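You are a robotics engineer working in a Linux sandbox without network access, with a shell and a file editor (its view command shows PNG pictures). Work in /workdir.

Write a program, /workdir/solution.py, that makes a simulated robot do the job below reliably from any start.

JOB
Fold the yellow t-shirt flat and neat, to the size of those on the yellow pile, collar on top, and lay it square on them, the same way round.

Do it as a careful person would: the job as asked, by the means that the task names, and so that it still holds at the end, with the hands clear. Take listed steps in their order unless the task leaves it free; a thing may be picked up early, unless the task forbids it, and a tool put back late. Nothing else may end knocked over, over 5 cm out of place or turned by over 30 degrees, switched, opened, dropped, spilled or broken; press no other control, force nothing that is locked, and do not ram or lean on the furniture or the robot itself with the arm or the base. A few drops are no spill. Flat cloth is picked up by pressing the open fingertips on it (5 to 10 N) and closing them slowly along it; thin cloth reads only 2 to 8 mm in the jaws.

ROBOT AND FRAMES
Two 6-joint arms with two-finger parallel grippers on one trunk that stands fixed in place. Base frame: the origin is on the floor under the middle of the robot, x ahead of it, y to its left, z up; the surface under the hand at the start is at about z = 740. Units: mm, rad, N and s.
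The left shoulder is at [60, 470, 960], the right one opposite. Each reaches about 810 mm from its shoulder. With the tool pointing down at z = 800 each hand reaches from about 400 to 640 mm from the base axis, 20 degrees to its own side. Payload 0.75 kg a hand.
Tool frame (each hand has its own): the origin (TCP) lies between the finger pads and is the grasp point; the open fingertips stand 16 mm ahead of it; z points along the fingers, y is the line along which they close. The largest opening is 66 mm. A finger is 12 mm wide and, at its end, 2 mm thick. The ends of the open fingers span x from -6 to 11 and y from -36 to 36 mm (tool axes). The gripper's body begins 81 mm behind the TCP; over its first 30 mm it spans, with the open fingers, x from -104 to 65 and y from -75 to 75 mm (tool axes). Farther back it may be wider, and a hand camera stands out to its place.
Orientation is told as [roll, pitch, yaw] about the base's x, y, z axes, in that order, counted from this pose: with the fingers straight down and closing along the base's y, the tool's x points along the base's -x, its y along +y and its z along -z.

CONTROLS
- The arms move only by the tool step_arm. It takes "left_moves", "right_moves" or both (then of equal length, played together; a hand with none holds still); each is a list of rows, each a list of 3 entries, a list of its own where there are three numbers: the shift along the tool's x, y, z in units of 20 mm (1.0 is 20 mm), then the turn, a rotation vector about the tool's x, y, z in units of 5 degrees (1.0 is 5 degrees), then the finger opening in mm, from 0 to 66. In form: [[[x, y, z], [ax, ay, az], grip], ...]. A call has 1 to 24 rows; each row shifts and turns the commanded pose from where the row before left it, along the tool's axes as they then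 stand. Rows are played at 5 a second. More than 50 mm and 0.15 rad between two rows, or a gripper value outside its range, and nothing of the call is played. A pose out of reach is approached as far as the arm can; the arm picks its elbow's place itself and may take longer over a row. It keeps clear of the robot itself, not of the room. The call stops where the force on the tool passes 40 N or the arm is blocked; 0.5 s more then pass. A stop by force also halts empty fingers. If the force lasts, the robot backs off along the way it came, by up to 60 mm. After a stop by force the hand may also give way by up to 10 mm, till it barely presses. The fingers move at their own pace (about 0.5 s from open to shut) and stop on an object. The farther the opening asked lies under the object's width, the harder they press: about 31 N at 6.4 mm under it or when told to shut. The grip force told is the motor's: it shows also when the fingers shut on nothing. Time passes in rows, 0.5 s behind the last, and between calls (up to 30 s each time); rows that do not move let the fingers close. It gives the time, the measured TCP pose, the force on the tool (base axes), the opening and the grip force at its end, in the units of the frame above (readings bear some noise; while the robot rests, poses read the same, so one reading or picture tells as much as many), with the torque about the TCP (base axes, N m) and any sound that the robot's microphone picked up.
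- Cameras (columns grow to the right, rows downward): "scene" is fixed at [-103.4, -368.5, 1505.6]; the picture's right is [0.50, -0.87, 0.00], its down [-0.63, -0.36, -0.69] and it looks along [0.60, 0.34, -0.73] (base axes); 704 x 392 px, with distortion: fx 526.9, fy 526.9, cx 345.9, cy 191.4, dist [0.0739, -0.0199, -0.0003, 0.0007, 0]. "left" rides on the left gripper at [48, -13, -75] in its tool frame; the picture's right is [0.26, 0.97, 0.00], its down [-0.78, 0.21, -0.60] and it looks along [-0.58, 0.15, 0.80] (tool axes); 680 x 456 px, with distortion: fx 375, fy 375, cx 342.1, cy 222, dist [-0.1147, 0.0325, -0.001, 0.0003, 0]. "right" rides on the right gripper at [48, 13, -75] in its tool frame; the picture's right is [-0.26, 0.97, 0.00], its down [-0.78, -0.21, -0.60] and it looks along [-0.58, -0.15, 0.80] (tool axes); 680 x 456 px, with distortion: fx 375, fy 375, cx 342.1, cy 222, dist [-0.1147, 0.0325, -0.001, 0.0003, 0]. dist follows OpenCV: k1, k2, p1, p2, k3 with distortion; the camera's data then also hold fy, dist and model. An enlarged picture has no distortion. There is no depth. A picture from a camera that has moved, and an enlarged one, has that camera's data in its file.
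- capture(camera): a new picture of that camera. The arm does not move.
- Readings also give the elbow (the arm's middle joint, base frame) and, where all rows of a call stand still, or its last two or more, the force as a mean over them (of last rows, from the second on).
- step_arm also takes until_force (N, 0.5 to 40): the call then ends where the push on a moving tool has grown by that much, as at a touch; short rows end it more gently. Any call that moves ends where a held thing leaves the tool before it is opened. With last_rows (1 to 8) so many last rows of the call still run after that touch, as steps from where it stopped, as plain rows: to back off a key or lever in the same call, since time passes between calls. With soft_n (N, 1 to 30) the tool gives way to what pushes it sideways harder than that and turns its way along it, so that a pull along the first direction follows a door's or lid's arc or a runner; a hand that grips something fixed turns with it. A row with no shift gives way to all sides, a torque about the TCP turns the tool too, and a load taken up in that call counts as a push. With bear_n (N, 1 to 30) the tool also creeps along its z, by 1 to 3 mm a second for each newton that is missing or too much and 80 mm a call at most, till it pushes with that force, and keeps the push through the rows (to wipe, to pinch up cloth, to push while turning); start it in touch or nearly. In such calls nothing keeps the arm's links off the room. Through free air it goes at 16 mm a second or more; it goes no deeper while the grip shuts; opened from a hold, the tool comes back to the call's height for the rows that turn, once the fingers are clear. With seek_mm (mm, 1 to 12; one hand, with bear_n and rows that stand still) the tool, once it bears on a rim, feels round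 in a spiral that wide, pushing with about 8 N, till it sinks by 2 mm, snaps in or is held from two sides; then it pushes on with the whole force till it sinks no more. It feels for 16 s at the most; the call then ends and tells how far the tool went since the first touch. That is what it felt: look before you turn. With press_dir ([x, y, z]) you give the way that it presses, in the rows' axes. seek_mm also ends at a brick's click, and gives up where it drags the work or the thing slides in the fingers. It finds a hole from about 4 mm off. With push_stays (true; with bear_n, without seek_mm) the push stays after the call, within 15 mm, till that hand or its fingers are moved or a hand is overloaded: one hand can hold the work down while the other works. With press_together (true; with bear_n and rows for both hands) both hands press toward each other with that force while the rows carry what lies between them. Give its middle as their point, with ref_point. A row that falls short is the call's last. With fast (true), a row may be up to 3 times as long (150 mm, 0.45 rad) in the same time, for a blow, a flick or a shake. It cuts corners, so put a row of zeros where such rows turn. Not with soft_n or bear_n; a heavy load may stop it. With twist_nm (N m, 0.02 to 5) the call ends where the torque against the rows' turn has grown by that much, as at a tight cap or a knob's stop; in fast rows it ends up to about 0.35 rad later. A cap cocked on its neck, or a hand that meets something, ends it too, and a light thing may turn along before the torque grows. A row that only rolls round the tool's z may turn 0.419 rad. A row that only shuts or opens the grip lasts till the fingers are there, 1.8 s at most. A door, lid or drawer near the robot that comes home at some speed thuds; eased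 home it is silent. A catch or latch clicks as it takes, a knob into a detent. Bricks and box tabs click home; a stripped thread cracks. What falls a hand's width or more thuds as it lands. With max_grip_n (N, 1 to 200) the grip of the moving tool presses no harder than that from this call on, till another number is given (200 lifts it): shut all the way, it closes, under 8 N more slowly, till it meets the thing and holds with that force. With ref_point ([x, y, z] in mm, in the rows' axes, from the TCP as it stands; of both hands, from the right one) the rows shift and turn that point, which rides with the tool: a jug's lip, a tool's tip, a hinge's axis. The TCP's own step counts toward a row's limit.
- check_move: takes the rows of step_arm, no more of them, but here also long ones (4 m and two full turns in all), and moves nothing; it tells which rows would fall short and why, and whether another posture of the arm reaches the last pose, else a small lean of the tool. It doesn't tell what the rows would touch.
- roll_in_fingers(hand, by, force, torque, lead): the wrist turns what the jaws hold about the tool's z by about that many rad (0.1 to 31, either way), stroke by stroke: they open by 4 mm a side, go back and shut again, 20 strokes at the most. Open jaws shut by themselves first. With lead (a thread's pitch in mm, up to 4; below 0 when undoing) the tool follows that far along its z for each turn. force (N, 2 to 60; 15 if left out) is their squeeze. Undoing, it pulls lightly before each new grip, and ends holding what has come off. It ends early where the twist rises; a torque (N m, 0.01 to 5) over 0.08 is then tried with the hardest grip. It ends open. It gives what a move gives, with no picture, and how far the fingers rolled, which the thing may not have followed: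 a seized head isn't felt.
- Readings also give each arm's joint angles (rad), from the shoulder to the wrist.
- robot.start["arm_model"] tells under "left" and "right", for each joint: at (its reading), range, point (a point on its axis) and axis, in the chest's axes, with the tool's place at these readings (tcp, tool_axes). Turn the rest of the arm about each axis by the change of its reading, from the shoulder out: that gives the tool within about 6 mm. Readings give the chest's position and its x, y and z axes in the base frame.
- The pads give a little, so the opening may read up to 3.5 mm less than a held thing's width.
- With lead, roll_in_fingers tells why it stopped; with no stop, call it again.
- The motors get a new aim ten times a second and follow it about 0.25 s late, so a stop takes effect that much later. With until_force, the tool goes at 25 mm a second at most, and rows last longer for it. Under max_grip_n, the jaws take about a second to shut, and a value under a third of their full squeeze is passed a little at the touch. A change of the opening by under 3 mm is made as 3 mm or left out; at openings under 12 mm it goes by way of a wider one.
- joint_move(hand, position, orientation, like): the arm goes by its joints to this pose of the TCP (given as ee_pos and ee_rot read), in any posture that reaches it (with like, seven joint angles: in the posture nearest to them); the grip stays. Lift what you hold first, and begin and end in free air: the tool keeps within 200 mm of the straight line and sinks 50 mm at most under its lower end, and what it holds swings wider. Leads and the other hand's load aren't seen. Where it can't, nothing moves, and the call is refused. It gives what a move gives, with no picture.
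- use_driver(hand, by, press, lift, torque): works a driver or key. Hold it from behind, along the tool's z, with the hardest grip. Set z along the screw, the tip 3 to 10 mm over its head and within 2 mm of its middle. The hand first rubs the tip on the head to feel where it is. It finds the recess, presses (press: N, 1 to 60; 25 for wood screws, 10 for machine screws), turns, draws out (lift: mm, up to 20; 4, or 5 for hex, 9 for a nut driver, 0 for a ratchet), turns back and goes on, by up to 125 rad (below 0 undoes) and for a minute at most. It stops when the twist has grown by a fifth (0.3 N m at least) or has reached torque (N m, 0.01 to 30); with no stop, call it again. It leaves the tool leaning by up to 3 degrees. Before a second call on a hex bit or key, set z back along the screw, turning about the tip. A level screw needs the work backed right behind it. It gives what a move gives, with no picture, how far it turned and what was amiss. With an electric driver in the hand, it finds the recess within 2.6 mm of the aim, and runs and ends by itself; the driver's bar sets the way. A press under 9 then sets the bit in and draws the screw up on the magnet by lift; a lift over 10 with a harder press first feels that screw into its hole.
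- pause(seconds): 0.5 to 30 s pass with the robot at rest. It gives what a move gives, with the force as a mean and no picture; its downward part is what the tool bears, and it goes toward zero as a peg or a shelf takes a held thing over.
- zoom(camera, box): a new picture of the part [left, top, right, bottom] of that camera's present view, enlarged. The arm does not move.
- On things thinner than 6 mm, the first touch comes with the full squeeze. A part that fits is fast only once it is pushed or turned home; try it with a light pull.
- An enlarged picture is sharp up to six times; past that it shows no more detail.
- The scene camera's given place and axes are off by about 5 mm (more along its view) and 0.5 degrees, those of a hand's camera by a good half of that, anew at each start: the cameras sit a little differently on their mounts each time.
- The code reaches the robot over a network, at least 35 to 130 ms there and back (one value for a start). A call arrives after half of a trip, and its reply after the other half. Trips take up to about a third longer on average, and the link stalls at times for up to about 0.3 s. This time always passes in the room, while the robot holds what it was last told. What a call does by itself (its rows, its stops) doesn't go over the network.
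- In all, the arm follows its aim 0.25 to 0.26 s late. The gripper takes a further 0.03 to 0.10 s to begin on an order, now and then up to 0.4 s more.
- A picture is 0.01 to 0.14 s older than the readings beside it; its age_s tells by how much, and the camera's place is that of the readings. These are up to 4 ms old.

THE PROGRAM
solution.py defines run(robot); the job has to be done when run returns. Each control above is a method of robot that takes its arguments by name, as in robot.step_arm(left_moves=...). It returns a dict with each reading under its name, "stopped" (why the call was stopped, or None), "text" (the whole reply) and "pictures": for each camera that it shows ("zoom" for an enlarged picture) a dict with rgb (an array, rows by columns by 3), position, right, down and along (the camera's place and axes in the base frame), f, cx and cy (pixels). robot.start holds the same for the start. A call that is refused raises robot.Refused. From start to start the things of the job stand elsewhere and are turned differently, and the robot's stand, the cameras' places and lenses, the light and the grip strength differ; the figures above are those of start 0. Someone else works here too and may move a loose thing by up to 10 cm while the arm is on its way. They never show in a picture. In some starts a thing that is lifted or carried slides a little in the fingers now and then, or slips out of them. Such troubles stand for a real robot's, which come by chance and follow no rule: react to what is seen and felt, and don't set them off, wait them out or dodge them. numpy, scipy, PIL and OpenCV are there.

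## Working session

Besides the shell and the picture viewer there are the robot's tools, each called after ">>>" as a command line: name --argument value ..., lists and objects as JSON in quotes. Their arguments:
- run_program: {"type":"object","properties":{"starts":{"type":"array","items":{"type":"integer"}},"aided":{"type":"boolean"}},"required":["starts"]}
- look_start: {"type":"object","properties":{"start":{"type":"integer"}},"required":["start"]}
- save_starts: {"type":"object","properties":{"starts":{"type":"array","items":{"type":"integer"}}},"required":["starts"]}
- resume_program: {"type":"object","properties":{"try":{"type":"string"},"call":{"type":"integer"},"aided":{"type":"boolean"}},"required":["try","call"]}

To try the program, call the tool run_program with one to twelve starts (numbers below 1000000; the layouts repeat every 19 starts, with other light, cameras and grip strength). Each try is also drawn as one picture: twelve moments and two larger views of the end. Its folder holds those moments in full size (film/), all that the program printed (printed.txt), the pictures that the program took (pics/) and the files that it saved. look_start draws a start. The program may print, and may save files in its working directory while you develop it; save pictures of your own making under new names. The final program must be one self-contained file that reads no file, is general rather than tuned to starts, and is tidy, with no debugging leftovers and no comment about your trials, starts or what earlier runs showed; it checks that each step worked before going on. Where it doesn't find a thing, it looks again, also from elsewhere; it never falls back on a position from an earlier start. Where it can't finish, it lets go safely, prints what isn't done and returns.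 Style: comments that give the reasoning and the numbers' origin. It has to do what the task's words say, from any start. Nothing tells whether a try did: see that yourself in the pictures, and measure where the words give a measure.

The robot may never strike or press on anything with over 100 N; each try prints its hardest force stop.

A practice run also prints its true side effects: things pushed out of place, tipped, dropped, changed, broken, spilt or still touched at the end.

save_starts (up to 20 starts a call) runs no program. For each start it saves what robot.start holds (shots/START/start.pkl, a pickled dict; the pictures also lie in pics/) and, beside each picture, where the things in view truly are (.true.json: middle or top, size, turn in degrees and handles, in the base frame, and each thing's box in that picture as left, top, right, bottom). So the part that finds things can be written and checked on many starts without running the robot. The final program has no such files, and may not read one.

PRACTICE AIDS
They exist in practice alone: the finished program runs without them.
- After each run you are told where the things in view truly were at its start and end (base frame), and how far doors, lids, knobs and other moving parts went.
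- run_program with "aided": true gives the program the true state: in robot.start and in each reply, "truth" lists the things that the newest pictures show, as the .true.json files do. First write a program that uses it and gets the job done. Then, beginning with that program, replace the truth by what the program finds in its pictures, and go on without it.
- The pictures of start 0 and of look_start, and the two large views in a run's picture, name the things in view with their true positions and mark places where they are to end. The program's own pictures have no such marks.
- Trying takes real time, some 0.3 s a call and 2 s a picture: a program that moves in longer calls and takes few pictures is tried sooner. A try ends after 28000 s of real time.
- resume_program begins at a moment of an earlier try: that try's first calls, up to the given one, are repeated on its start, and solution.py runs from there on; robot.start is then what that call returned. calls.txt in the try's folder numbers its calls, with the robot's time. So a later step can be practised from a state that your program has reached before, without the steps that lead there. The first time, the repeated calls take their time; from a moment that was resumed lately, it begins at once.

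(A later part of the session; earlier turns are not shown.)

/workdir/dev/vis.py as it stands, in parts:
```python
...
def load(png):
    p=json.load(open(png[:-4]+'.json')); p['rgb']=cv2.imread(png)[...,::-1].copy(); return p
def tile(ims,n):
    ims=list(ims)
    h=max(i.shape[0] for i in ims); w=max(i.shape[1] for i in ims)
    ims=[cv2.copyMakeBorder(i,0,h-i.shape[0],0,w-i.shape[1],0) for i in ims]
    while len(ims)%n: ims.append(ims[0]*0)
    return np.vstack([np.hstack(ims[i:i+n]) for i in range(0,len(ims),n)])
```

View /workdir/pics/a.png

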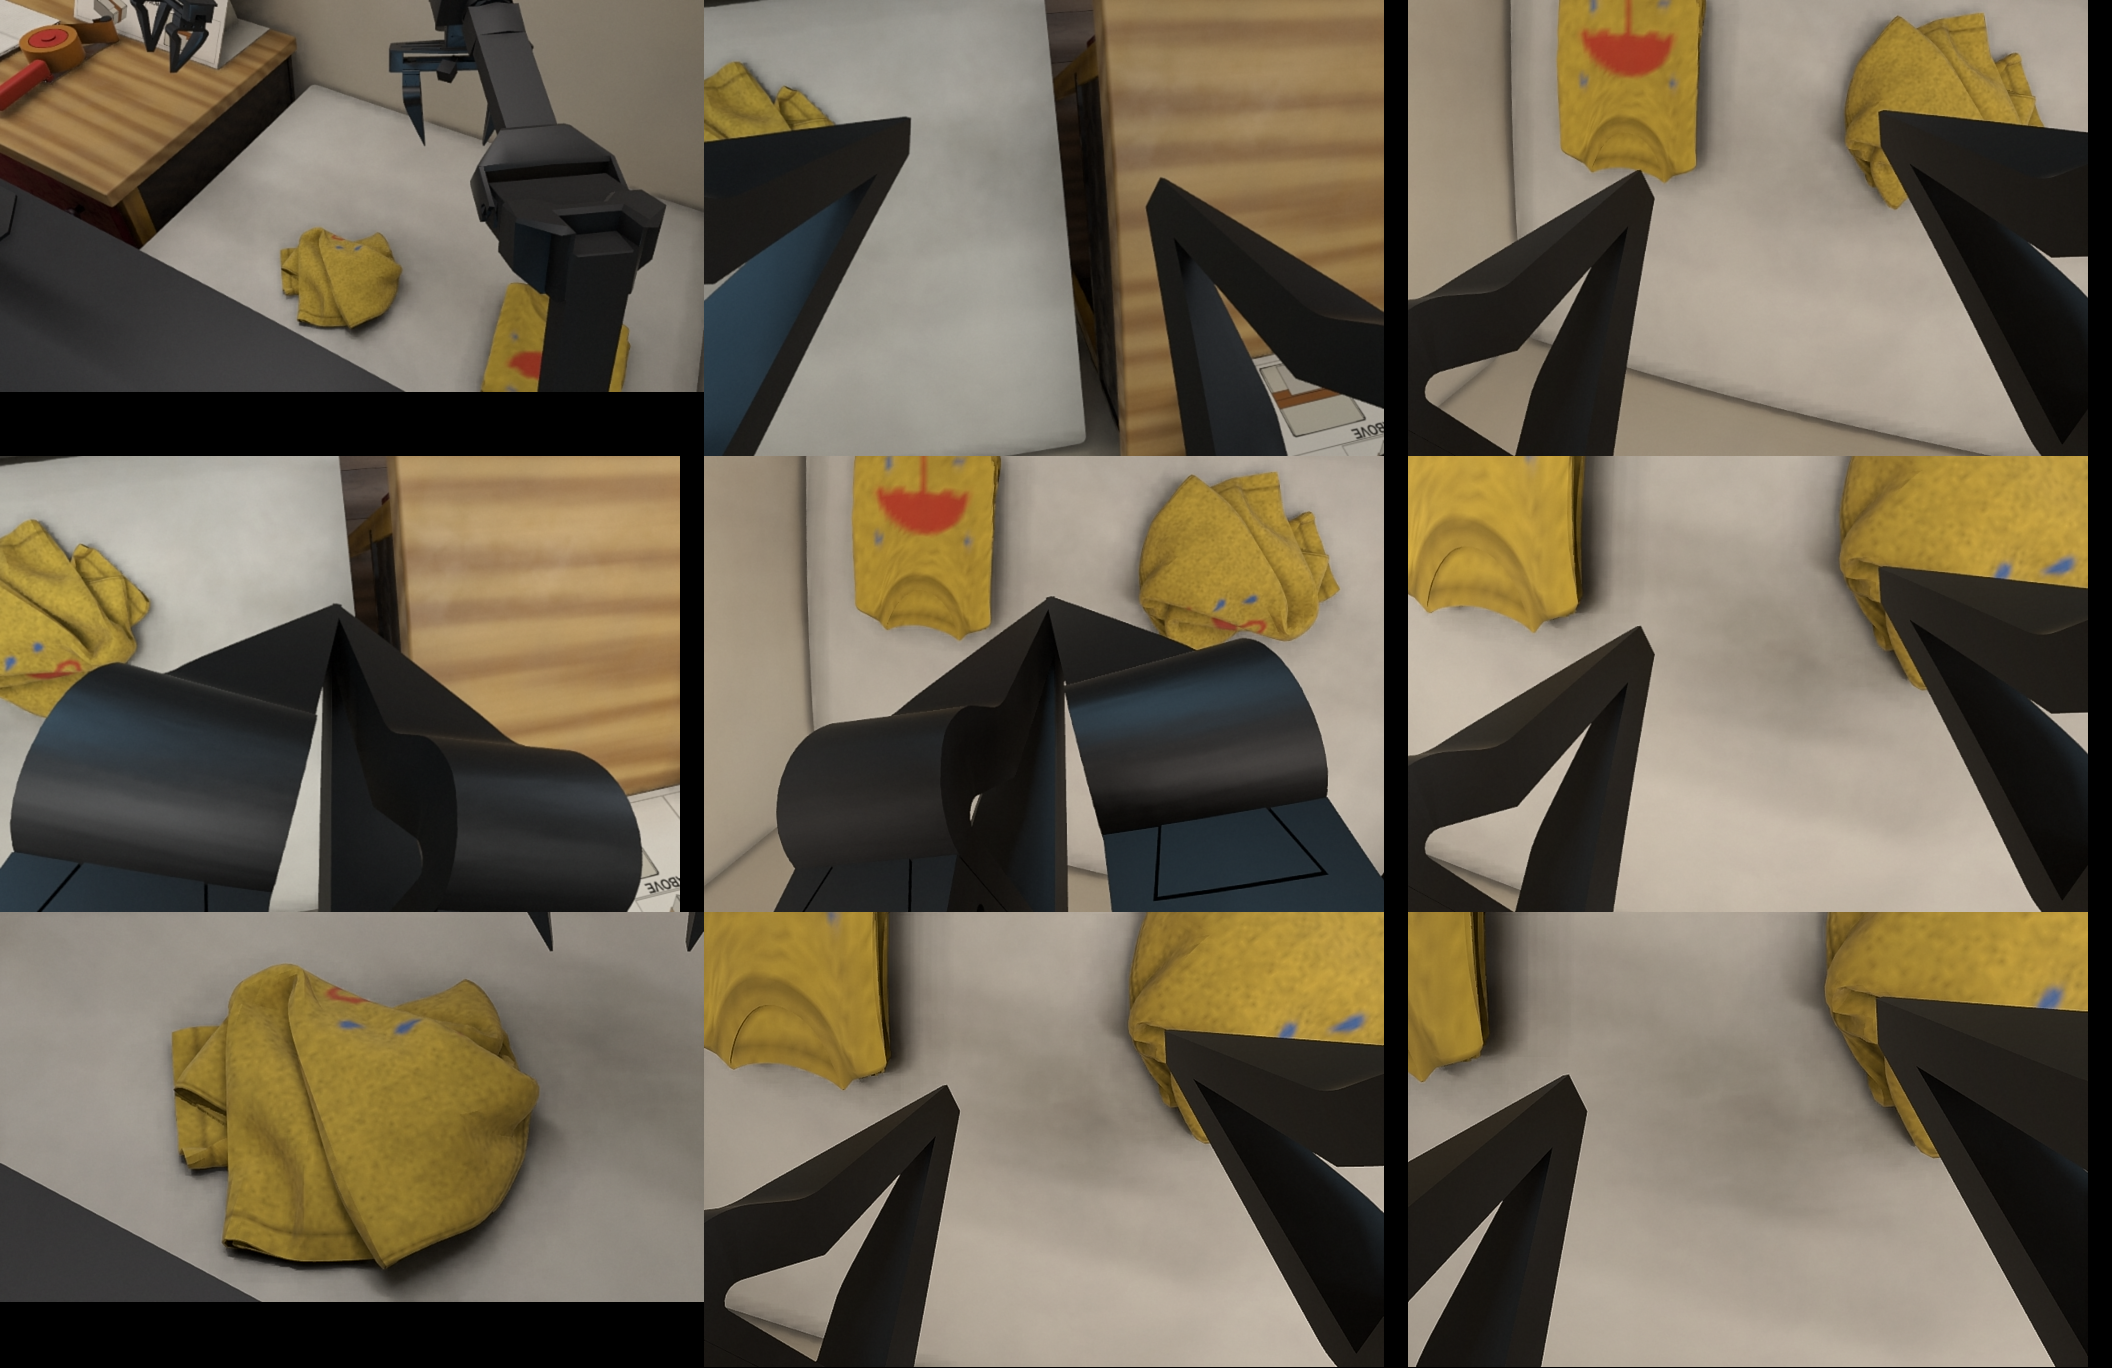

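```bash
cd /workdir; cat > dev/lib0.py <<'E'
import numpy as np, cv2, time, pickle
from scipy.spatial.transform import Rotation as Rot
DOWN=np.diag([-1.,1.,-1.])
HANDS=('left','right')
SH={'left':np.array([60.,470,960]),'right':np.array([60.,-470,960])}
def rpy(r): return Rot.from_euler('xyz',r).as_matrix()@DOWN
def deg(r,p,y): return rpy(np.radians([r,p,y]))
def unit(v): v=np.asarray(v,float); return v/np.linalg.norm(v)
def tool(yaw,lean=0,toward=0):
    """yaw deg of down pose, then fingers lean by `lean` deg to point toward azimuth `toward`"""
    a=np.radians(toward)
    return Rot.from_rotvec(np.radians(lean)*np.array([np.sin(a),-np.cos(a),0])).as_matrix()@deg(0,0,yaw)
def azim(h,p): return np.degrees(np.arctan2(p[1]-SH[h][1],p[0]-SH[h][0]))
def joints(h,p,R):
    w=np.asarray(p)-200*R[:,2]-SH[h]; d=np.linalg.norm(w); L1,L2=305.9,300.
    if d>604 or d<60: return None
    q1=np.arctan2(w[1],w[0]); r=np.hypot(w[0],w[1])
    el=np.pi-np.arccos((L1**2+L2**2-d*d)/(2*L1*L2))
    up=np.arctan2(w[2],r)+np.arccos((L1**2+d*d-L2**2)/(2*L1*d))
    q2=np.pi/2-up-0.197
    F=Rot.from_euler('ZY',[q1,el-up]).as_matrix()
    M=F.T@np.column_stack([R[:,2],R[:,1],-R[:,0]])
    q5=np.arccos(np.clip(M[0,0],-1,1)); q4=np.arctan2(M[1,0],-M[2,0]); q6=np.arctan2(M[0,1],M[0,2])
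    return np.array([q1,q2,el,q4,q5,q6])
def reach(h,p,R):
    q=joints(h,p,R)
    return q is not None and -1.75<q[1]<1.19 and 0.2<q[2]<3.0 and q[4]<2.14 and abs(q[5])<2.95 and abs(q[3])<2.95
class Arms:
    def __init__(s,robot):
        s.robot=robot; s.last=robot.start; s.cmd={}; s.grip={}
        if 'left_ee_pos' not in s.last: s.last=robot.pause(seconds=0.5)
        for h in HANDS:
            s.sync(h); w=s.last[h+'_gripper_width']; s.grip[h]=66 if w>60 else (0 if s.last[h+'_finger_force']>3 else w)
    def pos(s,h): return np.array(s.last[h+'_ee_pos'])
    def rot(s,h): return rpy(s.last[h+'_ee_rot'])
    def sync(s,h): s.cmd[h]=(s.pos(h),s.rot(h))
    def show(s,tag='',hands=HANDS):
        r=s.last
        print(tag,'t',r['t'],'stop',r['stopped'],'real',round(getattr(s,'real',0),1)); s.real=0
        for l in r['text'].split('\n'):
            if not l.startswith(('t:','left_','right_','chest','left joints allow','right joints allow')): print('   >',l)
        for h in hands:
            print('   ',h,'cmd',s.cmd[h][0].round(1),'err',(s.pos(h)-s.cmd[h][0]).round(1),'rerr',np.degrees(Rot.from_matrix(s.rot(h)@s.cmd[h][1].T).as_rotvec()).round(1),'F',r[h+'_force'],'w',r[h+'_gripper_width'],r[h+'_finger_force'])
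    def go(s,left=None,right=None,step=40,n=None,hold=0,turn=0.14,**kw):
        goals={h:g for h,g in(('left',left),('right',right)) if g is not None}
        need=1
        for h,(p,R,g) in list(goals.items()):
            p=s.cmd[h][0] if p is None else np.array(p,float); R=s.cmd[h][1] if R is None else R; g=s.grip[h] if g is None else g
            goals[h]=(p,R,g)
            if not reach(h,p,R): print('UNREACHABLE',h,p,joints(h,p,R))
            need=max(need,np.linalg.norm(p-s.cmd[h][0])/step,Rot.from_matrix(s.cmd[h][1].T@R).magnitude()/turn)
        n=max(int(np.ceil(need)),n or 1)
        rows={}
        for h,(p,R,g) in goals.items():
            p0,R0=s.cmd[h]; rv=Rot.from_matrix(R0.T@R).as_rotvec()/n; rows[h]=[]
            for i in range(n):
                Ri=R0@Rot.from_rotvec(rv*i).as_matrix()
                rows[h].append([(Ri.T@(p-p0)/n/20).tolist(),(np.degrees(rv)/5).tolist(),float(np.clip(s.grip[h]+(g-s.grip[h])*(i+1)/n,0,66))])
            rows[h]+=[[[0,0,0],[0,0,0],float(g)]]*hold
            s.cmd[h]=(p,R); s.grip[h]=g
        for i in range(0,n+hold,24):
            t=time.time()
            s.last=s.robot.step_arm(**{h+'_moves':r[i:i+24] for h,r in rows.items()},**kw)
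            s.real=getattr(s,'real',0)+time.time()-t
            if s.last['stopped']: break
        return s.last
def shirt(r):
    for t in r.get('truth') or []:
        if t['name']=='yellow t-shirt': return {k:t[k] for k in('own_corners','neck','lies_open','top_z') if k in t}
E
python3 -c "
import sys; sys.path.insert(0,'dev')
from lib0 import *
d=pickle.load(open('shots/0/start.pkl','rb'))
for h in HANDS: print(joints(h,d[h+'_ee_pos'],rpy(d[h+'_ee_rot'])).round(3),d[h+'_joint angles'])
print(joints('left',[351.4, 185.9, 1089.0],rpy([0.035, 0.384, -0.36])).round(3),[0.723, 0.464, 0.0, 0.864, 0.124, 2.183, 0.41])
print(joints('right',[371.3, -245.9, 1106.3],rpy([-0.04, 0.363, 0.354])).round(3),[0.599, 0.368, 0.0, 0.951, 0.058, 2.183, 0.262])
for lean in (-36,-20,0,15,30,45,60,75,90):
    out=[]
    for z in (755,850,1000,1100,1200,1300,1400,1500):
        rs=[r for r in range(150,900,10) if reach('left',SH['left']*[1,1,0]+[r,0,z],tool(0,lean,0))]
        out.append(f'{z}:{min(rs)}-{max(rs)}' if rs else f'{z}:-')
    print(lean,out)
"
cat dev/lib0.py > solution.py; cat >> solution.py <<'E'
def run(robot):
    A=Arms(robot)
    p=np.array([322,0,800.]); R=tool(0,10,azim('left',p))
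    A.go(left=(p,R,50)); A.show('above',['left'])
    robot.capture(camera='left')
    A.go(left=(p-[0,0,35],R,50),step=15); A.show('near',['left'])
    A.go(left=(None,None,50),n=3,bear_n=6); A.show('bear',['left'])
    robot.zoom(camera='scene',box=[220,190,420,340]); robot.capture(camera='left')
    A.go(left=(None,None,0),n=8,hold=2,bear_n=6); A.show('close',['left'])
    robot.zoom(camera='scene',box=[220,190,420,340]); robot.capture(camera='left')
    A.go(left=(p+[0,0,60],R,0)); A.show('lift',['left'])
    robot.zoom(camera='scene',box=[220,150,420,340]); robot.capture(camera='left')
    q=np.array([400,20,1330.])
    A.go(left=(q,tool(0,70,azim('left',q)),0),right=([380,-400,1050],tool(90,54,90),66)); A.show('high')
    robot.capture(camera='scene'); r=robot.capture(camera='right'); print(shirt(r)); robot.capture(camera='left')
    try:
        r=robot.zoom(camera='scene',box=[-200,-200,900,600]); print({k:(v if k!='rgb' else v.shape) for k,v in r['pictures']['zoom'].items()})
    except robot.Refused as e: print(e)
E
```

```text
[-0.989  0.669  0.685  0.     1.608 -0.984] [0.99, 0.67, 0.0, 0.88, 0.0, 1.609, 0.984]
[3.160e-01 1.140e-01 1.419e+00 1.000e-03 1.427e+00 3.160e-01] [0.314, 0.115, 0.0, 1.614, 0.002, 1.426, 0.312]
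[-0.723  0.465  0.663 -0.123  2.186 -0.409] [0.723, 0.464, 0.0, 0.864, 0.124, 2.183, 0.41]
[0.599 0.368 0.755 0.058 2.184 0.263] [0.599, 0.368, 0.0, 0.951, 0.058, 2.183, 0.262]
-36 ['755:150-460', '850:150-470', '1000:150-390', '1100:-', '1200:-', '1300:-', '1400:-', '1500:-']
-20 ['755:150-520', '850:150-520', '1000:150-480', '1100:150-380', '1200:-', '1300:-', '1400:-', '1500:-']
0 ['755:150-590', '850:150-590', '1000:150-550', '1100:150-490', '1200:150-370', '1300:-', '1400:-', '1500:-']
15 ['755:260-640', '850:150-640', '1000:150-600', '1100:150-550', '1200:150-470', '1300:-', '1400:-', '1500:-']
30 ['755:460-680', '850:150-690', '1000:150-660', '1100:150-610', '1200:150-530', '1300:150-410', '1400:-', '1500:-']
45 ['755:630-710', '850:540-740', '1000:150-710', '1100:150-670', '1200:150-600', '1300:150-500', '1400:150-300', '1500:-']
60 ['755:-', '850:710-760', '1000:180-750', '1100:180-720', '1200:180-670', '1300:180-580', '1400:180-440', '1500:-']
75 ['755:-', '850:-', '1000:200-780', '1100:200-760', '1200:200-720', '1300:200-650', '1400:200-540', '1500:200-300']
90 ['755:-', '850:-', '1000:-', '1100:200-780', '1200:200-750', '1300:200-690', '1400:200-610', '1500:200-460']
```

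>>> run_program --starts '[0]' --aided true

```text
start 0: the program ran to its end; ended at 19 s after 17 calls; force stops 0; side effects: party tee is still touched; picture: runs/004_start0/film.png
truly, at the start (base frame, mm): yellow t-shirt middle [341.0, -113.0, 762.0], its own corners (two of the hem, then the upper outer ends) [[285.0, -116.0, 743.0], [347.0, -109.0, 742.0], [348.0, -183.0, 741.0], [342.0, 10.0, 742.0]], the middle of its top edge [396.0, -97.0, 742.0], 22% lying open; folded yellow t-shirt middle [367.0, -454.0, 771.0], turned -87.0 degrees
truly, at the end (base frame, mm): yellow t-shirt middle [432.0, -7.0, 1151.0], its own corners (two of the hem, then the upper outer ends) [[392.0, 36.0, 1145.0], [396.0, -15.0, 1002.0], [513.0, -50.0, 950.0], [419.0, 20.0, 1312.0]], the middle of its top edge [420.0, 33.0, 1072.0], 13% lying open; folded yellow t-shirt middle [367.0, -454.0, 771.0], turned -87.0 degrees
above t 1.6 stop None real 1.2
    left cmd [322.   0. 800.] err [ 2.2 -1.8  7.8] rerr [-0.4 -0.4 -0. ] F [0.8, 0.0, 2.4] w 50.2 0.1
near t 2.9 stop None real 3.8
    left cmd [322.   0. 765.] err [ 2.4 -2.2  7.1] rerr [-0.5 -0.4  0.2] F [0.5, -0.3, 1.8] w 50.2 0.0
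bear t 4.1 stop None real 11.0
    left cmd [322.   0. 765.] err [ 1.7 -0.7 -3.9] rerr [ 0.  -0.2  0.1] F [-2.3, 5.0, 3.8] w 50.2 0.4
close t 13.1 stop None real 94.3
    left cmd [322.   0. 765.] err [  3.9 -10.5  -5.8] rerr [-1.4 -0.9  0. ] F [1.2, -2.5, 9.4] w 6.5 10.1
lift t 15.0 stop None real 18.7
    left cmd [322.   0. 860.] err [ -1.1   0.9 -31.4] rerr [1.4 0.7 0. ] F [0.4, -1.7, -4.3] w 4.3 31.1
high t 18.4 stop None real 37.4
    left cmd [ 400.   20. 1330.] err [ -2.4   0.7 -18.3] rerr [0.  0.3 0. ] F [-4.6, 5.2, -7.1] w 4.3 31.3
    right cmd [ 380. -400. 1050.] err [-2.6  0.4 -0.9] rerr [0.3 0.  0. ] F [-4.9, 1.4, -1.7] w 65.9 0.1
{'own_corners': [[394.0, 40.0, 1145.0], [398.0, -5.0, 1002.0], [516.0, -52.0, 950.0], [419.0, 20.0, 1312.0]], 'neck': [424.0, 40.0, 1072.0], 'lies_open': 0.12, 'top_z': 1317.0}
-200 is not a number from 0 to 704
```

```bash
cd /workdir; cat > dev/sheet.py <<'E'
import sys,glob,os; sys.path.insert(0,'/workdir/dev')
from vis import *
run=sorted(glob.glob('/workdir/runs/%s*'%sys.argv[1]))[-1] if len(sys.argv)>1 and sys.argv[1]!='last' else sorted(glob.glob('/workdir/runs/*'))[-1]
pat=sys.argv[2] if len(sys.argv)>2 else 'pics/*.png'
n=int(sys.argv[3]) if len(sys.argv)>3 else 4
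W=int(sys.argv[4]) if len(sys.argv)>4 else 1800
fs=[f for f in sorted(glob.glob(run+'/'+pat)) if '/000_' not in f]
ims=[]
for f in fs:
    m=cv2.imread(f); s=(W//n)/m.shape[1]; m=cv2.resize(m,None,fx=s,fy=s,interpolation=cv2.INTER_AREA)
    ims.append(cv2.putText(m,os.path.basename(f)[:-4],(4,16),0,0.5,(0,0,255),1))
cv2.imwrite('/workdir/pics/a.png',tile(ims,n)); print(run,len(fs))
E
python3 dev/sheet.py; cat $(ls -d runs/*|tail -1)/printed.txt
```

```text
/workdir/runs/004_start0 10
above t 1.6 stop None real 1.2
    left cmd [322.   0. 800.] err [ 2.2 -1.8  7.8] rerr [-0.4 -0.4 -0. ] F [0.8, 0.0, 2.4] w 50.2 0.1
near t 2.9 stop None real 3.8
    left cmd [322.   0. 765.] err [ 2.4 -2.2  7.1] rerr [-0.5 -0.4  0.2] F [0.5, -0.3, 1.8] w 50.2 0.0
bear t 4.1 stop None real 11.0
    left cmd [322.   0. 765.] err [ 1.7 -0.7 -3.9] rerr [ 0.  -0.2  0.1] F [-2.3, 5.0, 3.8] w 50.2 0.4
close t 13.1 stop None real 94.3
    left cmd [322.   0. 765.] err [  3.9 -10.5  -5.8] rerr [-1.4 -0.9  0. ] F [1.2, -2.5, 9.4] w 6.5 10.1
lift t 15.0 stop None real 18.7
    left cmd [322.   0. 860.] err [ -1.1   0.9 -31.4] rerr [1.4 0.7 0. ] F [0.4, -1.7, -4.3] w 4.3 31.1
high t 18.4 stop None real 37.4
    left cmd [ 400.   20. 1330.] err [ -2.4   0.7 -18.3] rerr [0.  0.3 0. ] F [-4.6, 5.2, -7.1] w 4.3 31.3
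    right cmd [ 380. -400. 1050.] err [-2.6  0.4 -0.9] rerr [0.3 0.  0. ] F [-4.9, 1.4, -1.7] w 65.9 0.1
{'own_corners': [[394.0, 40.0, 1145.0], [398.0, -5.0, 1002.0], [516.0, -52.0, 950.0], [419.0, 20.0, 1312.0]], 'neck': [424.0, 40.0, 1072.0], 'lies_open': 0.12, 'top_z': 1317.0}
-200 is not a number from 0 to 704
```

View /workdir/pics/a.png

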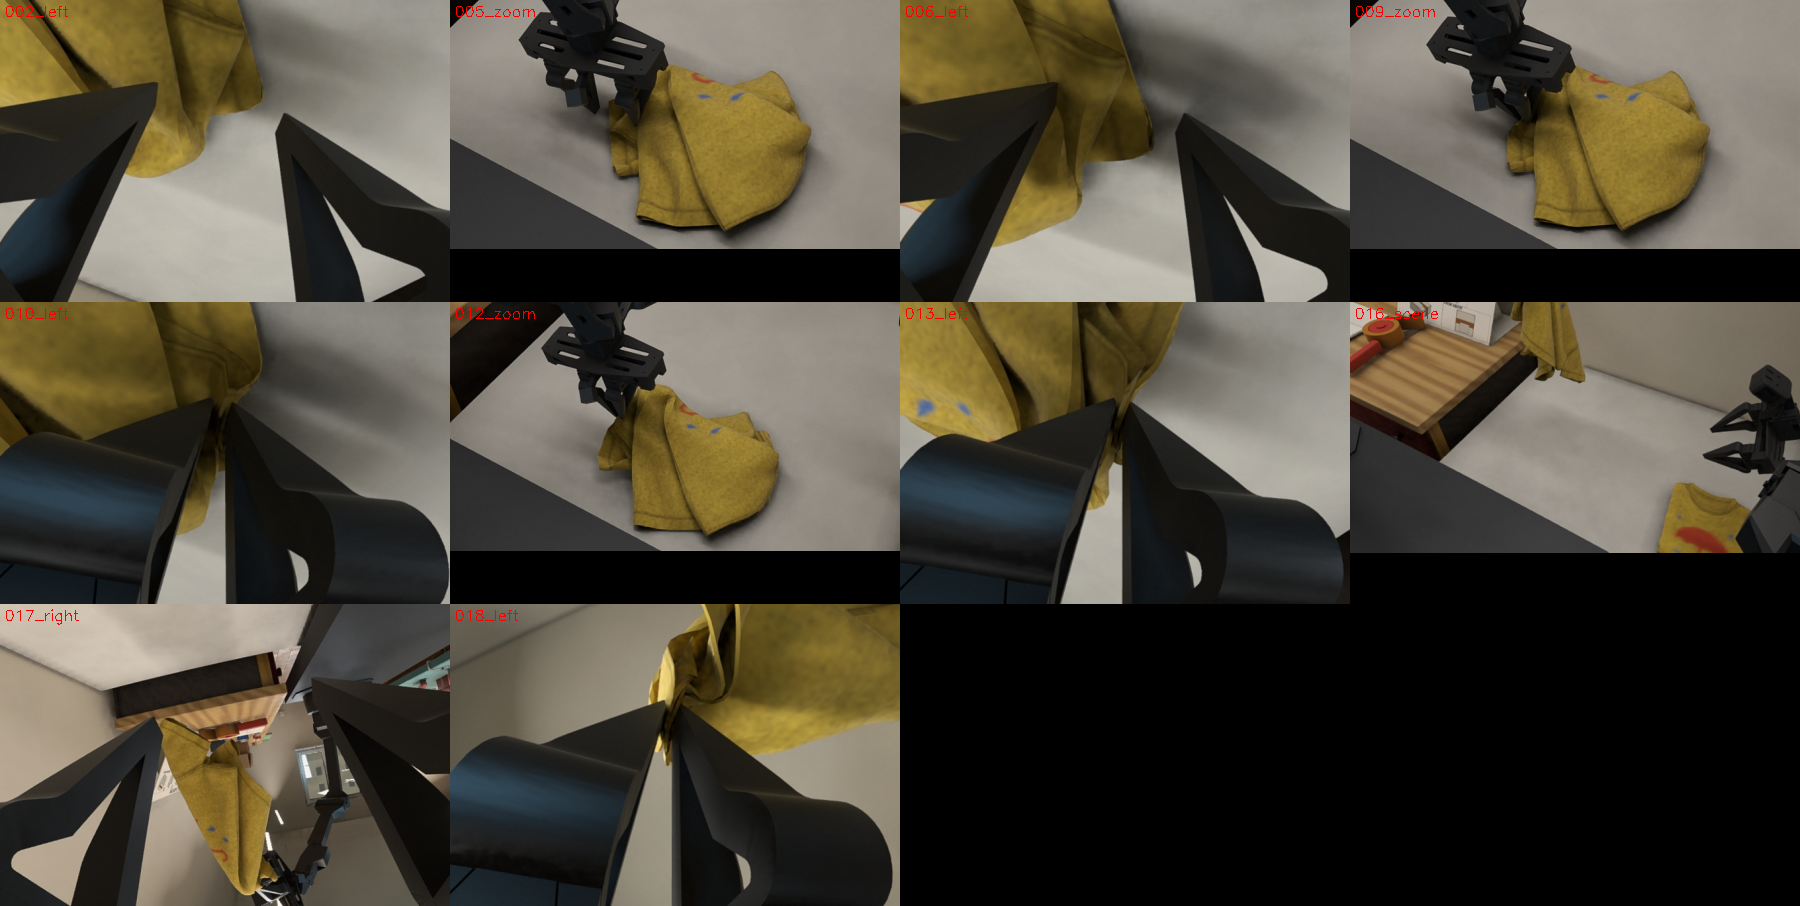

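>>> run_program --starts '[0,4,16,11]' --aided true

```text
start 0: the program ran to its end; ended at 13 s after 8 calls; force stops 0; side effects: none; picture: runs/005_start0/film.png
truly, at the start (base frame, mm): yellow t-shirt middle [341.0, -113.0, 762.0], its own corners (two of the hem, then the upper outer ends) [[285.0, -116.0, 743.0], [347.0, -109.0, 742.0], [348.0, -183.0, 741.0], [342.0, 10.0, 742.0]], the middle of its top edge [396.0, -97.0, 742.0], 22% lying open; folded yellow t-shirt middle [367.0, -454.0, 771.0], turned -87.0 degrees
truly, at the end (base frame, mm): yellow t-shirt middle [341.0, -112.0, 762.0], its own corners (two of the hem, then the upper outer ends) [[285.0, -116.0, 743.0], [347.0, -109.0, 742.0], [348.0, -183.0, 741.0], [342.0, 13.0, 742.0]], the middle of its top edge [396.0, -97.0, 742.0], 22% lying open; folded yellow t-shirt middle [367.0, -454.0, 771.0], turned -87.0 degrees; folded yellow t-shirt middle [368.0, -461.0, 750.0], turned -90.0 degrees
wall 1798104592.9714305
above t 3.7 stop None real 3.5
    left cmd [317.  18. 830.] err [1.7 0.4 0.3] rerr [ 0.  -0.1  0.2] F [2.8, -3.4, 0.3] w 38.9 0.1
closed t 6.4 stop None real 28.6
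    left cmd [317.  18. 740.] err [ 5.1 -5.5 16.2] rerr [-1.3 -1.  -0. ] F [-5.4, 8.2, 14.4] w 0.0 23.9
high t 10.3 stop None real 22.6
    left cmd [ 380.   30. 1400.] err [-3.   5.1  0.5] rerr [0.  0.2 0.2] F [-3.6, 5.8, -5.7] w 0.0 24.0
    right cmd [ 380. -450. 1080.] err [-1.1 -0.4  0.4] rerr [0.3 0.2 0.2] F [-3.5, 2.3, -0.8] w 65.9 0.1
{'own_corners': [[285.0, -116.0, 743.0], [347.0, -109.0, 742.0], [348.0, -183.0, 741.0], [342.0, 13.0, 742.0]], 'neck': [396.0, -97.0, 742.0], 'lies_open': 0.22, 'top_z': 805.0}
{'own_corners': [[285.0, -116.0, 743.0], [347.0, -109.0, 742.0], [348.0, -183.0, 741.0], [342.0, 13.0, 742.0]], 'neck': [396.0, -97.0, 742.0], 'lies_open': 0.22, 'top_z': 805.0}
{'own_corners': [[285.0, -116.0, 743.0], [347.0, -109.0, 742.0], [348.0, -183.0, 741.0], [342.0, 13.0, 742.0]], 'neck': [396.0, -97.0, 742.0], 'lies_open': 0.22, 'top_z': 805.0}
wall 1798104657.576944

start 4: the program ran to its end; ended at 11 s after 8 calls; force stops 0; side effects: none; picture: runs/005_start4/film.png
truly, at the start (base frame, mm): yellow t-shirt middle [336.0, -91.0, 762.0], its own corners (two of the hem, then the upper outer ends) [[282.0, -102.0, 743.0], [342.0, -87.0, 742.0], [353.0, -159.0, 741.0], [322.0, 31.0, 742.0]], the middle of its top edge [389.0, -69.0, 742.0], 22% lying open; folded yellow t-shirt middle [343.0, -504.0, 771.0], turned -70.0 degrees; folded yellow t-shirt middle [346.0, -510.0, 750.0], turned -72.0 degrees
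truly, at the end (base frame, mm): yellow t-shirt middle [336.0, -92.0, 762.0], its own corners (two of the hem, then the upper outer ends) [[281.0, -101.0, 743.0], [342.0, -87.0, 742.0], [353.0, -159.0, 741.0], [322.0, 31.0, 742.0]], the middle of its top edge [389.0, -69.0, 742.0], 22% lying open; carton leaflet middle [739.0, 500.0, 1001.0], turned -90.0 degrees; fourth bench drawer middle [456.0, 562.0, 695.0], slid to 0.0 (shut 0.0, open 360.0); white carton right bottom flap middle [368.0, 805.0, 873.0], turned to -0.0 degrees (shut 90.0, open 0.0); white carton right wall middle [460.0, 805.0, 873.0], turned to 2.0 degrees (shut 90.0, open 0.0); white carton back bottom flap middle [364.0, 820.0, 881.0], turned to 0.0 degrees (shut 90.0, open 0.0); white carton back wall middle [460.0, 820.0, 881.0], turned to 178.0 degrees (shut 90.0, open 0.0)
truly, parts that move: fourth bench drawer slides from 0 (shut) to 360 (open) mm: 0 at the start, 0 to 0 on the way, 0 at the end; white carton right bottom flap turns from 90 (shut) to 0 (open) degrees: -0 at the start, -0 to -0 on the way, -0 at the end; white carton right wall turns from 90 (shut) to 0 (open) degrees: 2 at the start, 2 to 2 on the way, 2 at the end; white carton back bottom flap turns from 90 (shut) to 0 (open) degrees: 0 at the start, 0 to 0 on the way, 0 at the end; white carton back wall turns from 90 (shut) to 0 (open) degrees: 178 at the start, 178 to 178 on the way, 178 at the end
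wall 1798104591.2291906
above t 3.7 stop None real 4.0
    right cmd [239.9 -82.3 830. ] err [ 0.3 -3.6  0.4] rerr [-0.4 -0.3 -0.2] F [-0.4, -3.0, 1.8] w 44.0 0.1
STOP t: 5.2
left_ee_pos: [376.2, 449.7, 1081.3]
left_ee_rot: [-0.006, -1.101, -1.565]
left_force: [-4.2, -3.6, -0.9]
left_torque: [0.11, -0.02, 0.09]
left_gripper_width: 66.0
left_finger_force: 0.1
left_joint angles: [-0.463, 0.023, 0.0, 1.841, 0.969, 1.824, -2.054]
left_elbow: [120.0, 500.1, 1259.1]
right_ee_pos: [242.2, -81.7, 763.0]
right_ee_rot: [0.161, -0.082, -0.011]
right_force: [0.4, 0.4, 3.5]
right_torque: [-0.14, 0.09, -0.05]
right_gripper_width: 44.0
right_finger_force: 0.1
right_joint angles: [1.136, 0.524, 0.0, 1.925, -0.016, 0.515, 1.152]
right_elbow: [144.8, -287.0, 1190.2]
right hand out of reach, approached as far as the arm can: row 4 (row 4: the arm would meet the robot's body; short by 17.0 mm and 0.0 rad)
left joints allow a turn about the tool's z of: [0.873, -5.061]
right joints allow a turn about the tool's z of: [0.524, 0.0]
chest position: [-0.1, -0.0, 960.0]
chest axes: [[1.0, 0.0, 0.0], [0.0, 1.0, 0.0], [0.0, 0.0, 1.0]]
closed t 5.2 stop None real 10.6
   > right hand out of reach, approached as far as the arm can: row 4 (row 4: the arm would meet the robot's body; short by 17.0 mm and 0.0 rad)
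    right cmd [242.2 -81.7 763. ] err [0. 0. 0.] rerr [0. 0. 0.] F [0.4, 0.4, 3.5] w 44.0 0.1
high t 9.0 stop None real 21.9
    left cmd [ 376.2  449.7 1081.3] err [0.3 0.2 0.4] rerr [ 0.  -0.1 -0. ] F [-2.7, -2.4, -0.3] w 66.0 0.2
    right cmd [ 380.  -30. 1400.] err [ 1.3  3.2 -9. ] rerr [-1.2  0.6  0.1] F [-3.0, -5.4, -4.5] w 0.0 26.3
{'own_corners': [[281.0, -101.0, 743.0], [342.0, -87.0, 742.0], [353.0, -159.0, 741.0], [322.0, 31.0, 742.0]], 'neck': [389.0, -69.0, 742.0], 'lies_open': 0.22, 'top_z': 805.0}
{'own_corners': [[281.0, -101.0, 743.0], [342.0, -87.0, 742.0], [353.0, -159.0, 741.0], [322.0, 31.0, 742.0]], 'neck': [389.0, -69.0, 742.0], 'lies_open': 0.22, 'top_z': 805.0}
{'own_corners': [[281.0, -101.0, 743.0], [342.0, -87.0, 742.0], [353.0, -159.0, 741.0], [322.0, 31.0, 742.0]], 'neck': [389.0, -69.0, 742.0], 'lies_open': 0.22, 'top_z': 805.0}
wall 1798104636.6370325

start 16: the program ran to its end; ended at 18 s after 8 calls; force stops 0; side effects: party tee is still touched; picture: runs/005_start16/film.png
truly, at the start (base frame, mm): yellow t-shirt middle [316.0, -34.0, 762.0], its own corners (two of the hem, then the upper outer ends) [[268.0, -60.0, 743.0], [320.0, -28.0, 742.0], [353.0, -94.0, 741.0], [265.0, 78.0, 742.0]], the middle of its top edge [360.0, 4.0, 742.0], 22% lying open; folded yellow t-shirt middle [408.0, -484.0, 771.0], turned -86.0 degrees; folded yellow t-shirt middle [410.0, -490.0, 750.0], turned -88.0 degrees
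truly, at the end (base frame, mm): yellow t-shirt middle [379.0, 12.0, 1166.0], its own corners (two of the hem, then the upper outer ends) [[421.0, 32.0, 977.0], [333.0, 5.0, 938.0], [447.0, 5.0, 1096.0], [463.0, 18.0, 1227.0]], the middle of its top edge [410.0, 0.0, 1351.0], 10% lying open; folded yellow t-shirt middle [408.0, -484.0, 771.0], turned -86.0 degrees; folded yellow t-shirt middle [410.0, -490.0, 750.0], turned -88.0 degrees
wall 1798104592.6194136
above t 3.7 stop None real 3.4
   > the right forearm leant on something, up to 18 N
    left cmd [407.   -1.1 830. ] err [-0.9  1.4  3.5] rerr [ 0.3  0.3 -0.1] F [-6.0, 8.0, 1.1] w 43.9 0.0
closed t 11.7 stop None real 91.3
   > the right forearm leant on something, up to 11 N
    left cmd [407.   -1.1 740. ] err [ 7.4 -7.9 21.8] rerr [-1.7 -1.2 -0.1] F [-5.3, 7.4, 18.9] w 6.8 2.9
high t 16.0 stop None real 45.9
   > the right forearm leant on something, up to 12 N
    left cmd [ 380.   30. 1400.] err [  2.6  -1.7 -11.4] rerr [1.1 0.9 0. ] F [0.9, -1.5, -0.1] w 4.0 21.6
    right cmd [ 380. -450. 1080.] err [-2.   8.6  0.4] rerr [-0.1 -0.1  1.4] F [-3.7, 3.7, -0.8] w 66.1 0.1
{'own_corners': [[429.0, 38.0, 977.0], [347.0, 7.0, 936.0], [450.0, 12.0, 1096.0], [464.0, 25.0, 1227.0]], 'neck': [410.0, 1.0, 1351.0], 'lies_open': 0.1, 'top_z': 1406.0}
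{'own_corners': [[427.0, 35.0, 977.0], [342.0, 6.0, 937.0], [450.0, 9.0, 1097.0], [465.0, 21.0, 1227.0]], 'neck': [410.0, 0.0, 1351.0], 'lies_open': 0.1, 'top_z': 1406.0}
{'own_corners': [[420.0, 31.0, 977.0], [332.0, 5.0, 938.0], [447.0, 5.0, 1096.0], [463.0, 17.0, 1227.0]], 'neck': [410.0, 0.0, 1351.0], 'lies_open': 0.1, 'top_z': 1407.0}
wall 1798104759.7646556

start 11: the program ran to its end; ended at 12 s after 8 calls; force stops 0; side effects: party tee is still touched; picture: runs/005_start11/film.png
truly, at the start (base frame, mm): yellow t-shirt middle [335.0, -106.0, 762.0], its own corners (two of the hem, then the upper outer ends) [[298.0, -147.0, 743.0], [336.0, -99.0, 742.0], [390.0, -149.0, 741.0], [248.0, -18.0, 741.0]], the middle of its top edge [362.0, -55.0, 742.0], 21% lying open; folded yellow t-shirt middle [341.0, -536.0, 771.0], turned -81.0 degrees; folded yellow t-shirt middle [343.0, -539.0, 750.0], turned -84.0 degrees
truly, at the end (base frame, mm): yellow t-shirt middle [409.0, 4.0, 1292.0], its own corners (two of the hem, then the upper outer ends) [[373.0, -10.0, 1175.0], [428.0, -17.0, 1260.0], [459.0, -52.0, 1234.0], [406.0, 32.0, 1110.0]], the middle of its top edge [453.0, 12.0, 1232.0], 14% lying open
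truly, parts that move: fourth bench drawer slides from 0 (shut) to 360 (open) mm: 0 at the start, 0 to 0 on the way, 0 at the end
wall 1798104591.6949046
above t 3.2 stop None real 3.4
    right cmd [ 335. -106.  830.] err [ 0.4 -3.5  1.1] rerr [-0.5  0.3 -0.3] F [-3.2, -4.9, 1.3] w 44.8 0.1
closed t 6.7 stop None real 74.5
    right cmd [ 335. -106.  763.] err [3.4 3.1 8.3] rerr [ 0.3 -0.7  0.1] F [-0.9, -0.7, 7.7] w 6.1 19.7
high t 10.1 stop None real 82.3
    left cmd [ 380.  450. 1080.] err [-2.2  1.5 -1.7] rerr [-1.2  0.3  0.2] F [-3.6, -2.1, -1.0] w 66.1 0.1
    right cmd [ 380.  -30. 1400.] err [-2.3  1.2 -3.2] rerr [-0.5  0.5  0.3] F [-4.6, -4.8, -5.7] w 4.6 30.0
{'own_corners': [[378.0, -4.0, 1174.0], [431.0, -14.0, 1260.0], [463.0, -47.0, 1234.0], [415.0, 42.0, 1111.0]], 'neck': [456.0, 16.0, 1233.0], 'lies_open': 0.14, 'top_z': 1412.0}
{'own_corners': [[369.0, -12.0, 1176.0], [425.0, -19.0, 1259.0], [454.0, -55.0, 1233.0], [398.0, 28.0, 1109.0]], 'neck': [450.0, 9.0, 1230.0], 'lies_open': 0.14, 'top_z': 1412.0}
{'own_corners': [[373.0, -10.0, 1175.0], [428.0, -17.0, 1260.0], [459.0, -52.0, 1234.0], [406.0, 31.0, 1110.0]], 'neck': [453.0, 11.0, 1232.0], 'lies_open': 0.14, 'top_z': 1412.0}
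wall 1798104777.4407096
```

```bash
cd /workdir; ls runs
```

```text
002_start1
003_start0
004_start0
005_start0
005_start11
005_start16
005_start4
```

```bash
cd /workdir; cat /tmp/load.txt | head -20 | cut -d' ' -f1 | tr '\n' ' '; python3 -c "
import sys; sys.path.insert(0,'dev')
from vis import *
import glob
fs=[sorted(glob.glob(f'runs/005_start{i}/pics/*.png'))[-1] for i in (0,16,11,4)]
cv2.imwrite('pics/a.png',tile([cv2.imread(f)[::-1,::-1] for f in fs],2))"; ls runs/005_start16/film
```

```text
0.00 0.00 0.00 0.00 0.00 0.00 0.00 0.00 0.00 0.00 0.00 0.00 0.00 0.00 0.00 0.00 0.00 0.00 0.00 0.00 00_0s.png
01_0s.png
02_12s.png
03_12s.png
04_12s.png
05_12s.png
06_17s.png
07_17s.png
08_17s.png
09_17s.png
10_18s.png
11_18s.png
```

View /workdir/pics/a.png

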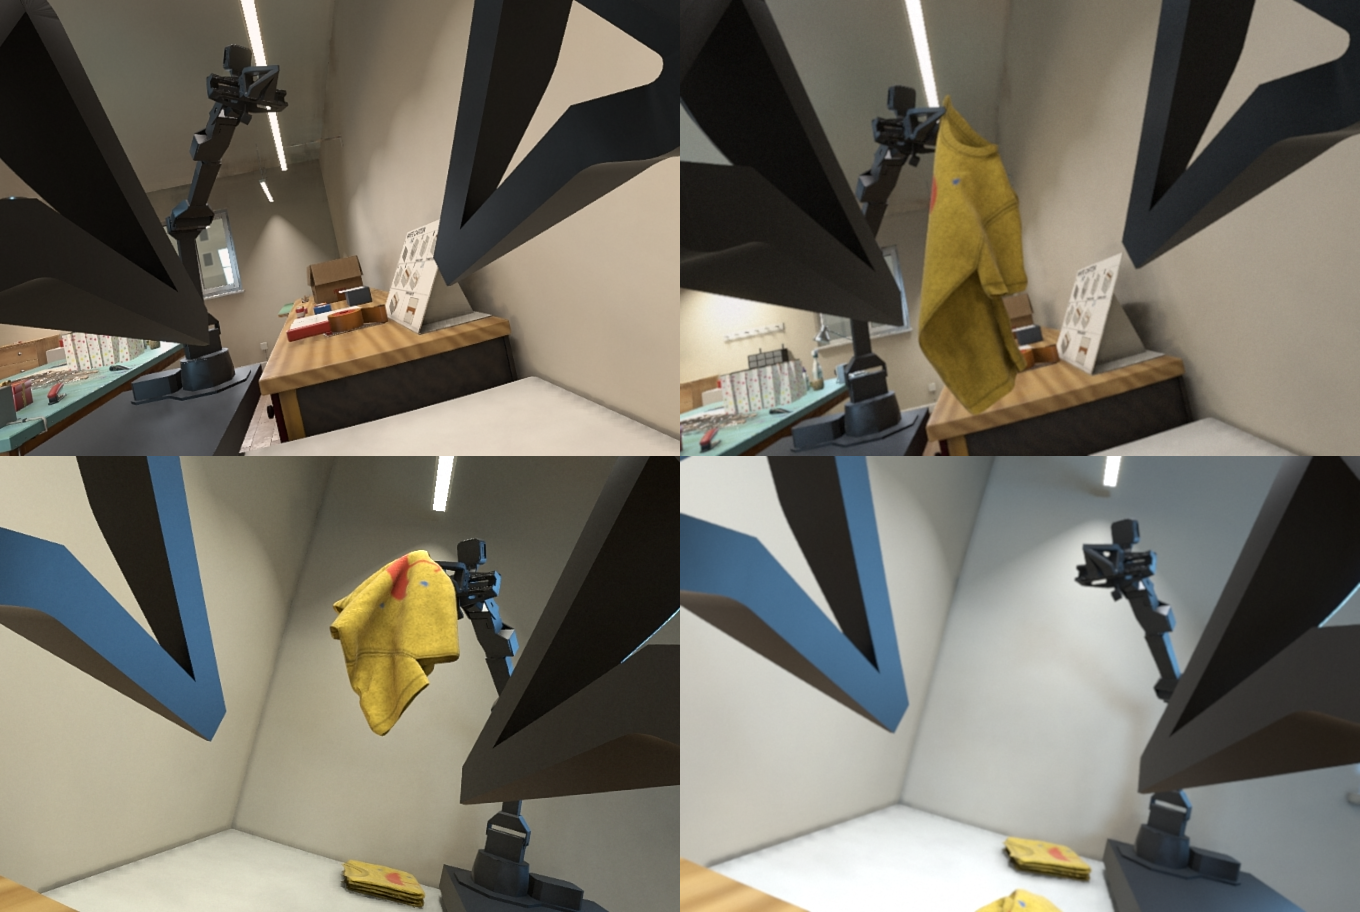

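View /workdir/runs/005_start16/film.png

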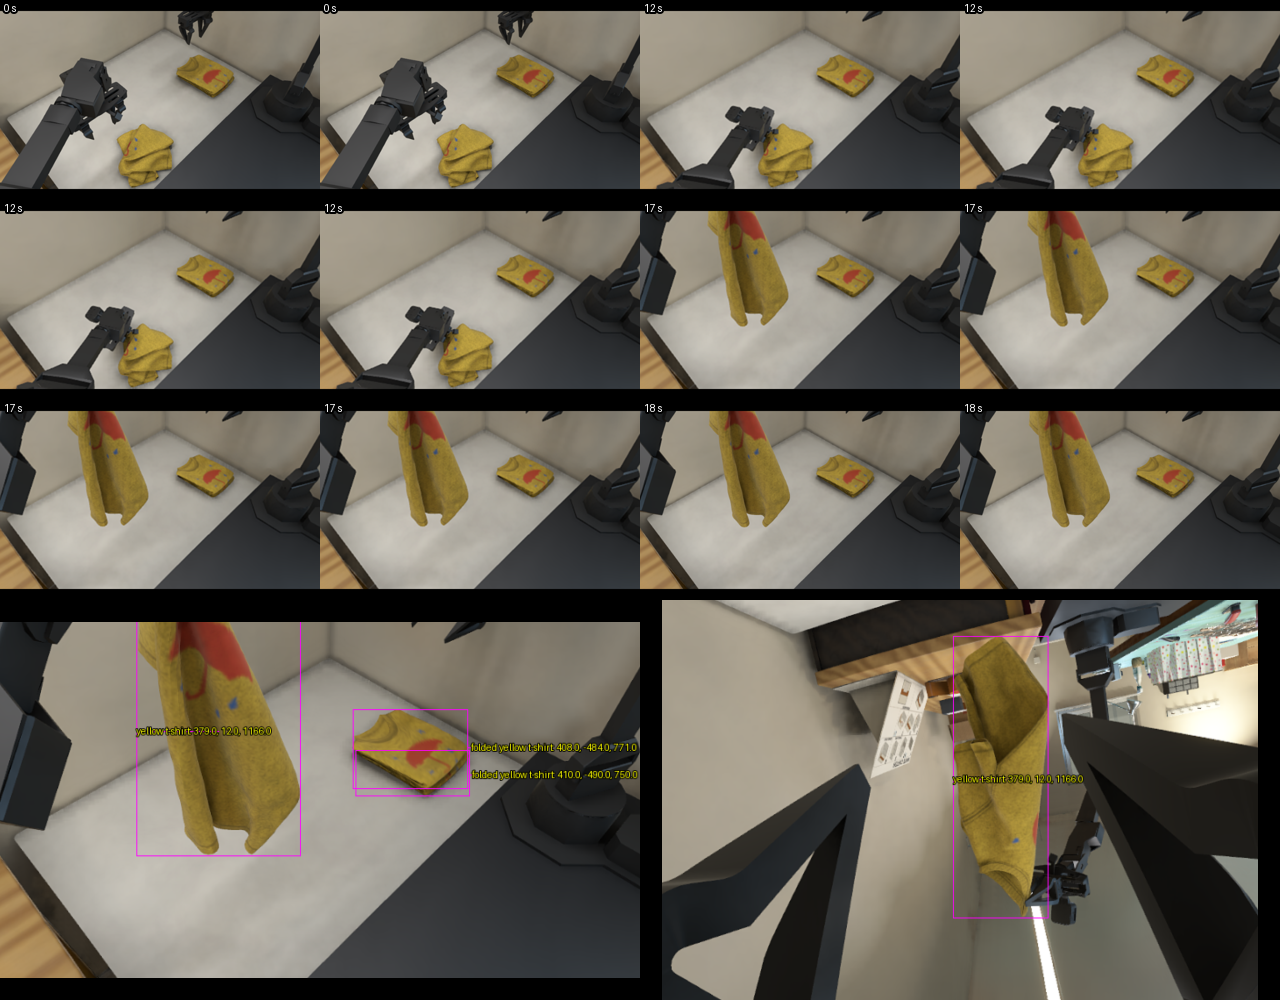

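```bash
cd /workdir; cat dev/lib0.py > solution.py; cat >> solution.py <<'E'
def aim(h,cam,target,yaw):
    """tool pose whose camera sits at cam and sees target between the finger tips"""
    sg=1 if h=='left' else -1
    c=np.array([48,-13*sg,-75.]); v=unit(np.array([0,0,10.])-c)
    R0=tool(yaw,-29,yaw); d=unit(np.array(target)-cam)
    R=Rot.align_vectors([d],[R0@v])[0].as_matrix()@R0
    return cam-R@c,R
def run(robot):
    A=Arms(robot); t0=time.time()
    T=[t for t in robot.start['truth'] if t['name']=='yellow t-shirt'][0]
    c=np.array(T['centre']); rng=np.random.default_rng(1); data=[]
    park={'left':([330,300,1120],tool(-30),66),'right':([330,-380,1120],tool(20),66)}
    A.go(**park)
    for box in ([0,0,704,392],[0,196,352,392],[176,196,528,392],[352,196,704,392],[176,50,528,246]):
        data.append(('scene',None,robot.zoom(camera='scene',box=box)['pictures']['zoom']))
    for h in HANDS:
        sg=1 if h=='left' else -1; k=0
        while k<14:
            cam=np.array([rng.uniform(280,560),rng.uniform(-100,280)*sg-(30 if sg<0 else 0),rng.uniform(980,1250)])
            yaw=azim(h,cam)+rng.uniform(-110,110)
            p,R=aim(h,cam,c+[rng.uniform(-30,30),rng.uniform(-30,30),0],yaw)
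            p0,R0=A.cmd[h]; rv=Rot.from_matrix(R0.T@R).as_rotvec()
            ok=True
            for s in np.linspace(0,1,15):
                pp,RR=p0+(p-p0)*s,R0@Rot.from_rotvec(rv*s).as_matrix()
                ok=ok and reach(h,pp,RR) and abs(joints(h,pp,RR)[5])<2.5 and joints(h,pp,RR)[4]>0.4 and (pp-200*RR[:,2])[0]<650
            if not ok or np.linalg.norm(rv)>2.2: continue
            k+=1
            A.go(**{h:(p,R,66)}); A.show(k,[h])
            pic=robot.capture(camera=h)['pictures'][h]
            data.append((h,{k:v for k,v in A.last.items()},pic))
        A.go(**{h:park[h]})
    pickle.dump((robot.start['truth'],robot.start['arm_model'],data),open('cal.pkl','wb'))
    print('\n'*3000,'wall',t0,time.time()-t0)
E
sed -i "s/print('\\\\n'\*3000,/print(/; s/; A.show(k,\[h\])//" solution.py; tail -3 solution.py
```

```text
        A.go(**{h:park[h]})
    pickle.dump((robot.start['truth'],robot.start['arm_model'],data),open('cal.pkl','wb'))
    print('wall',t0,time.time()-t0)
```

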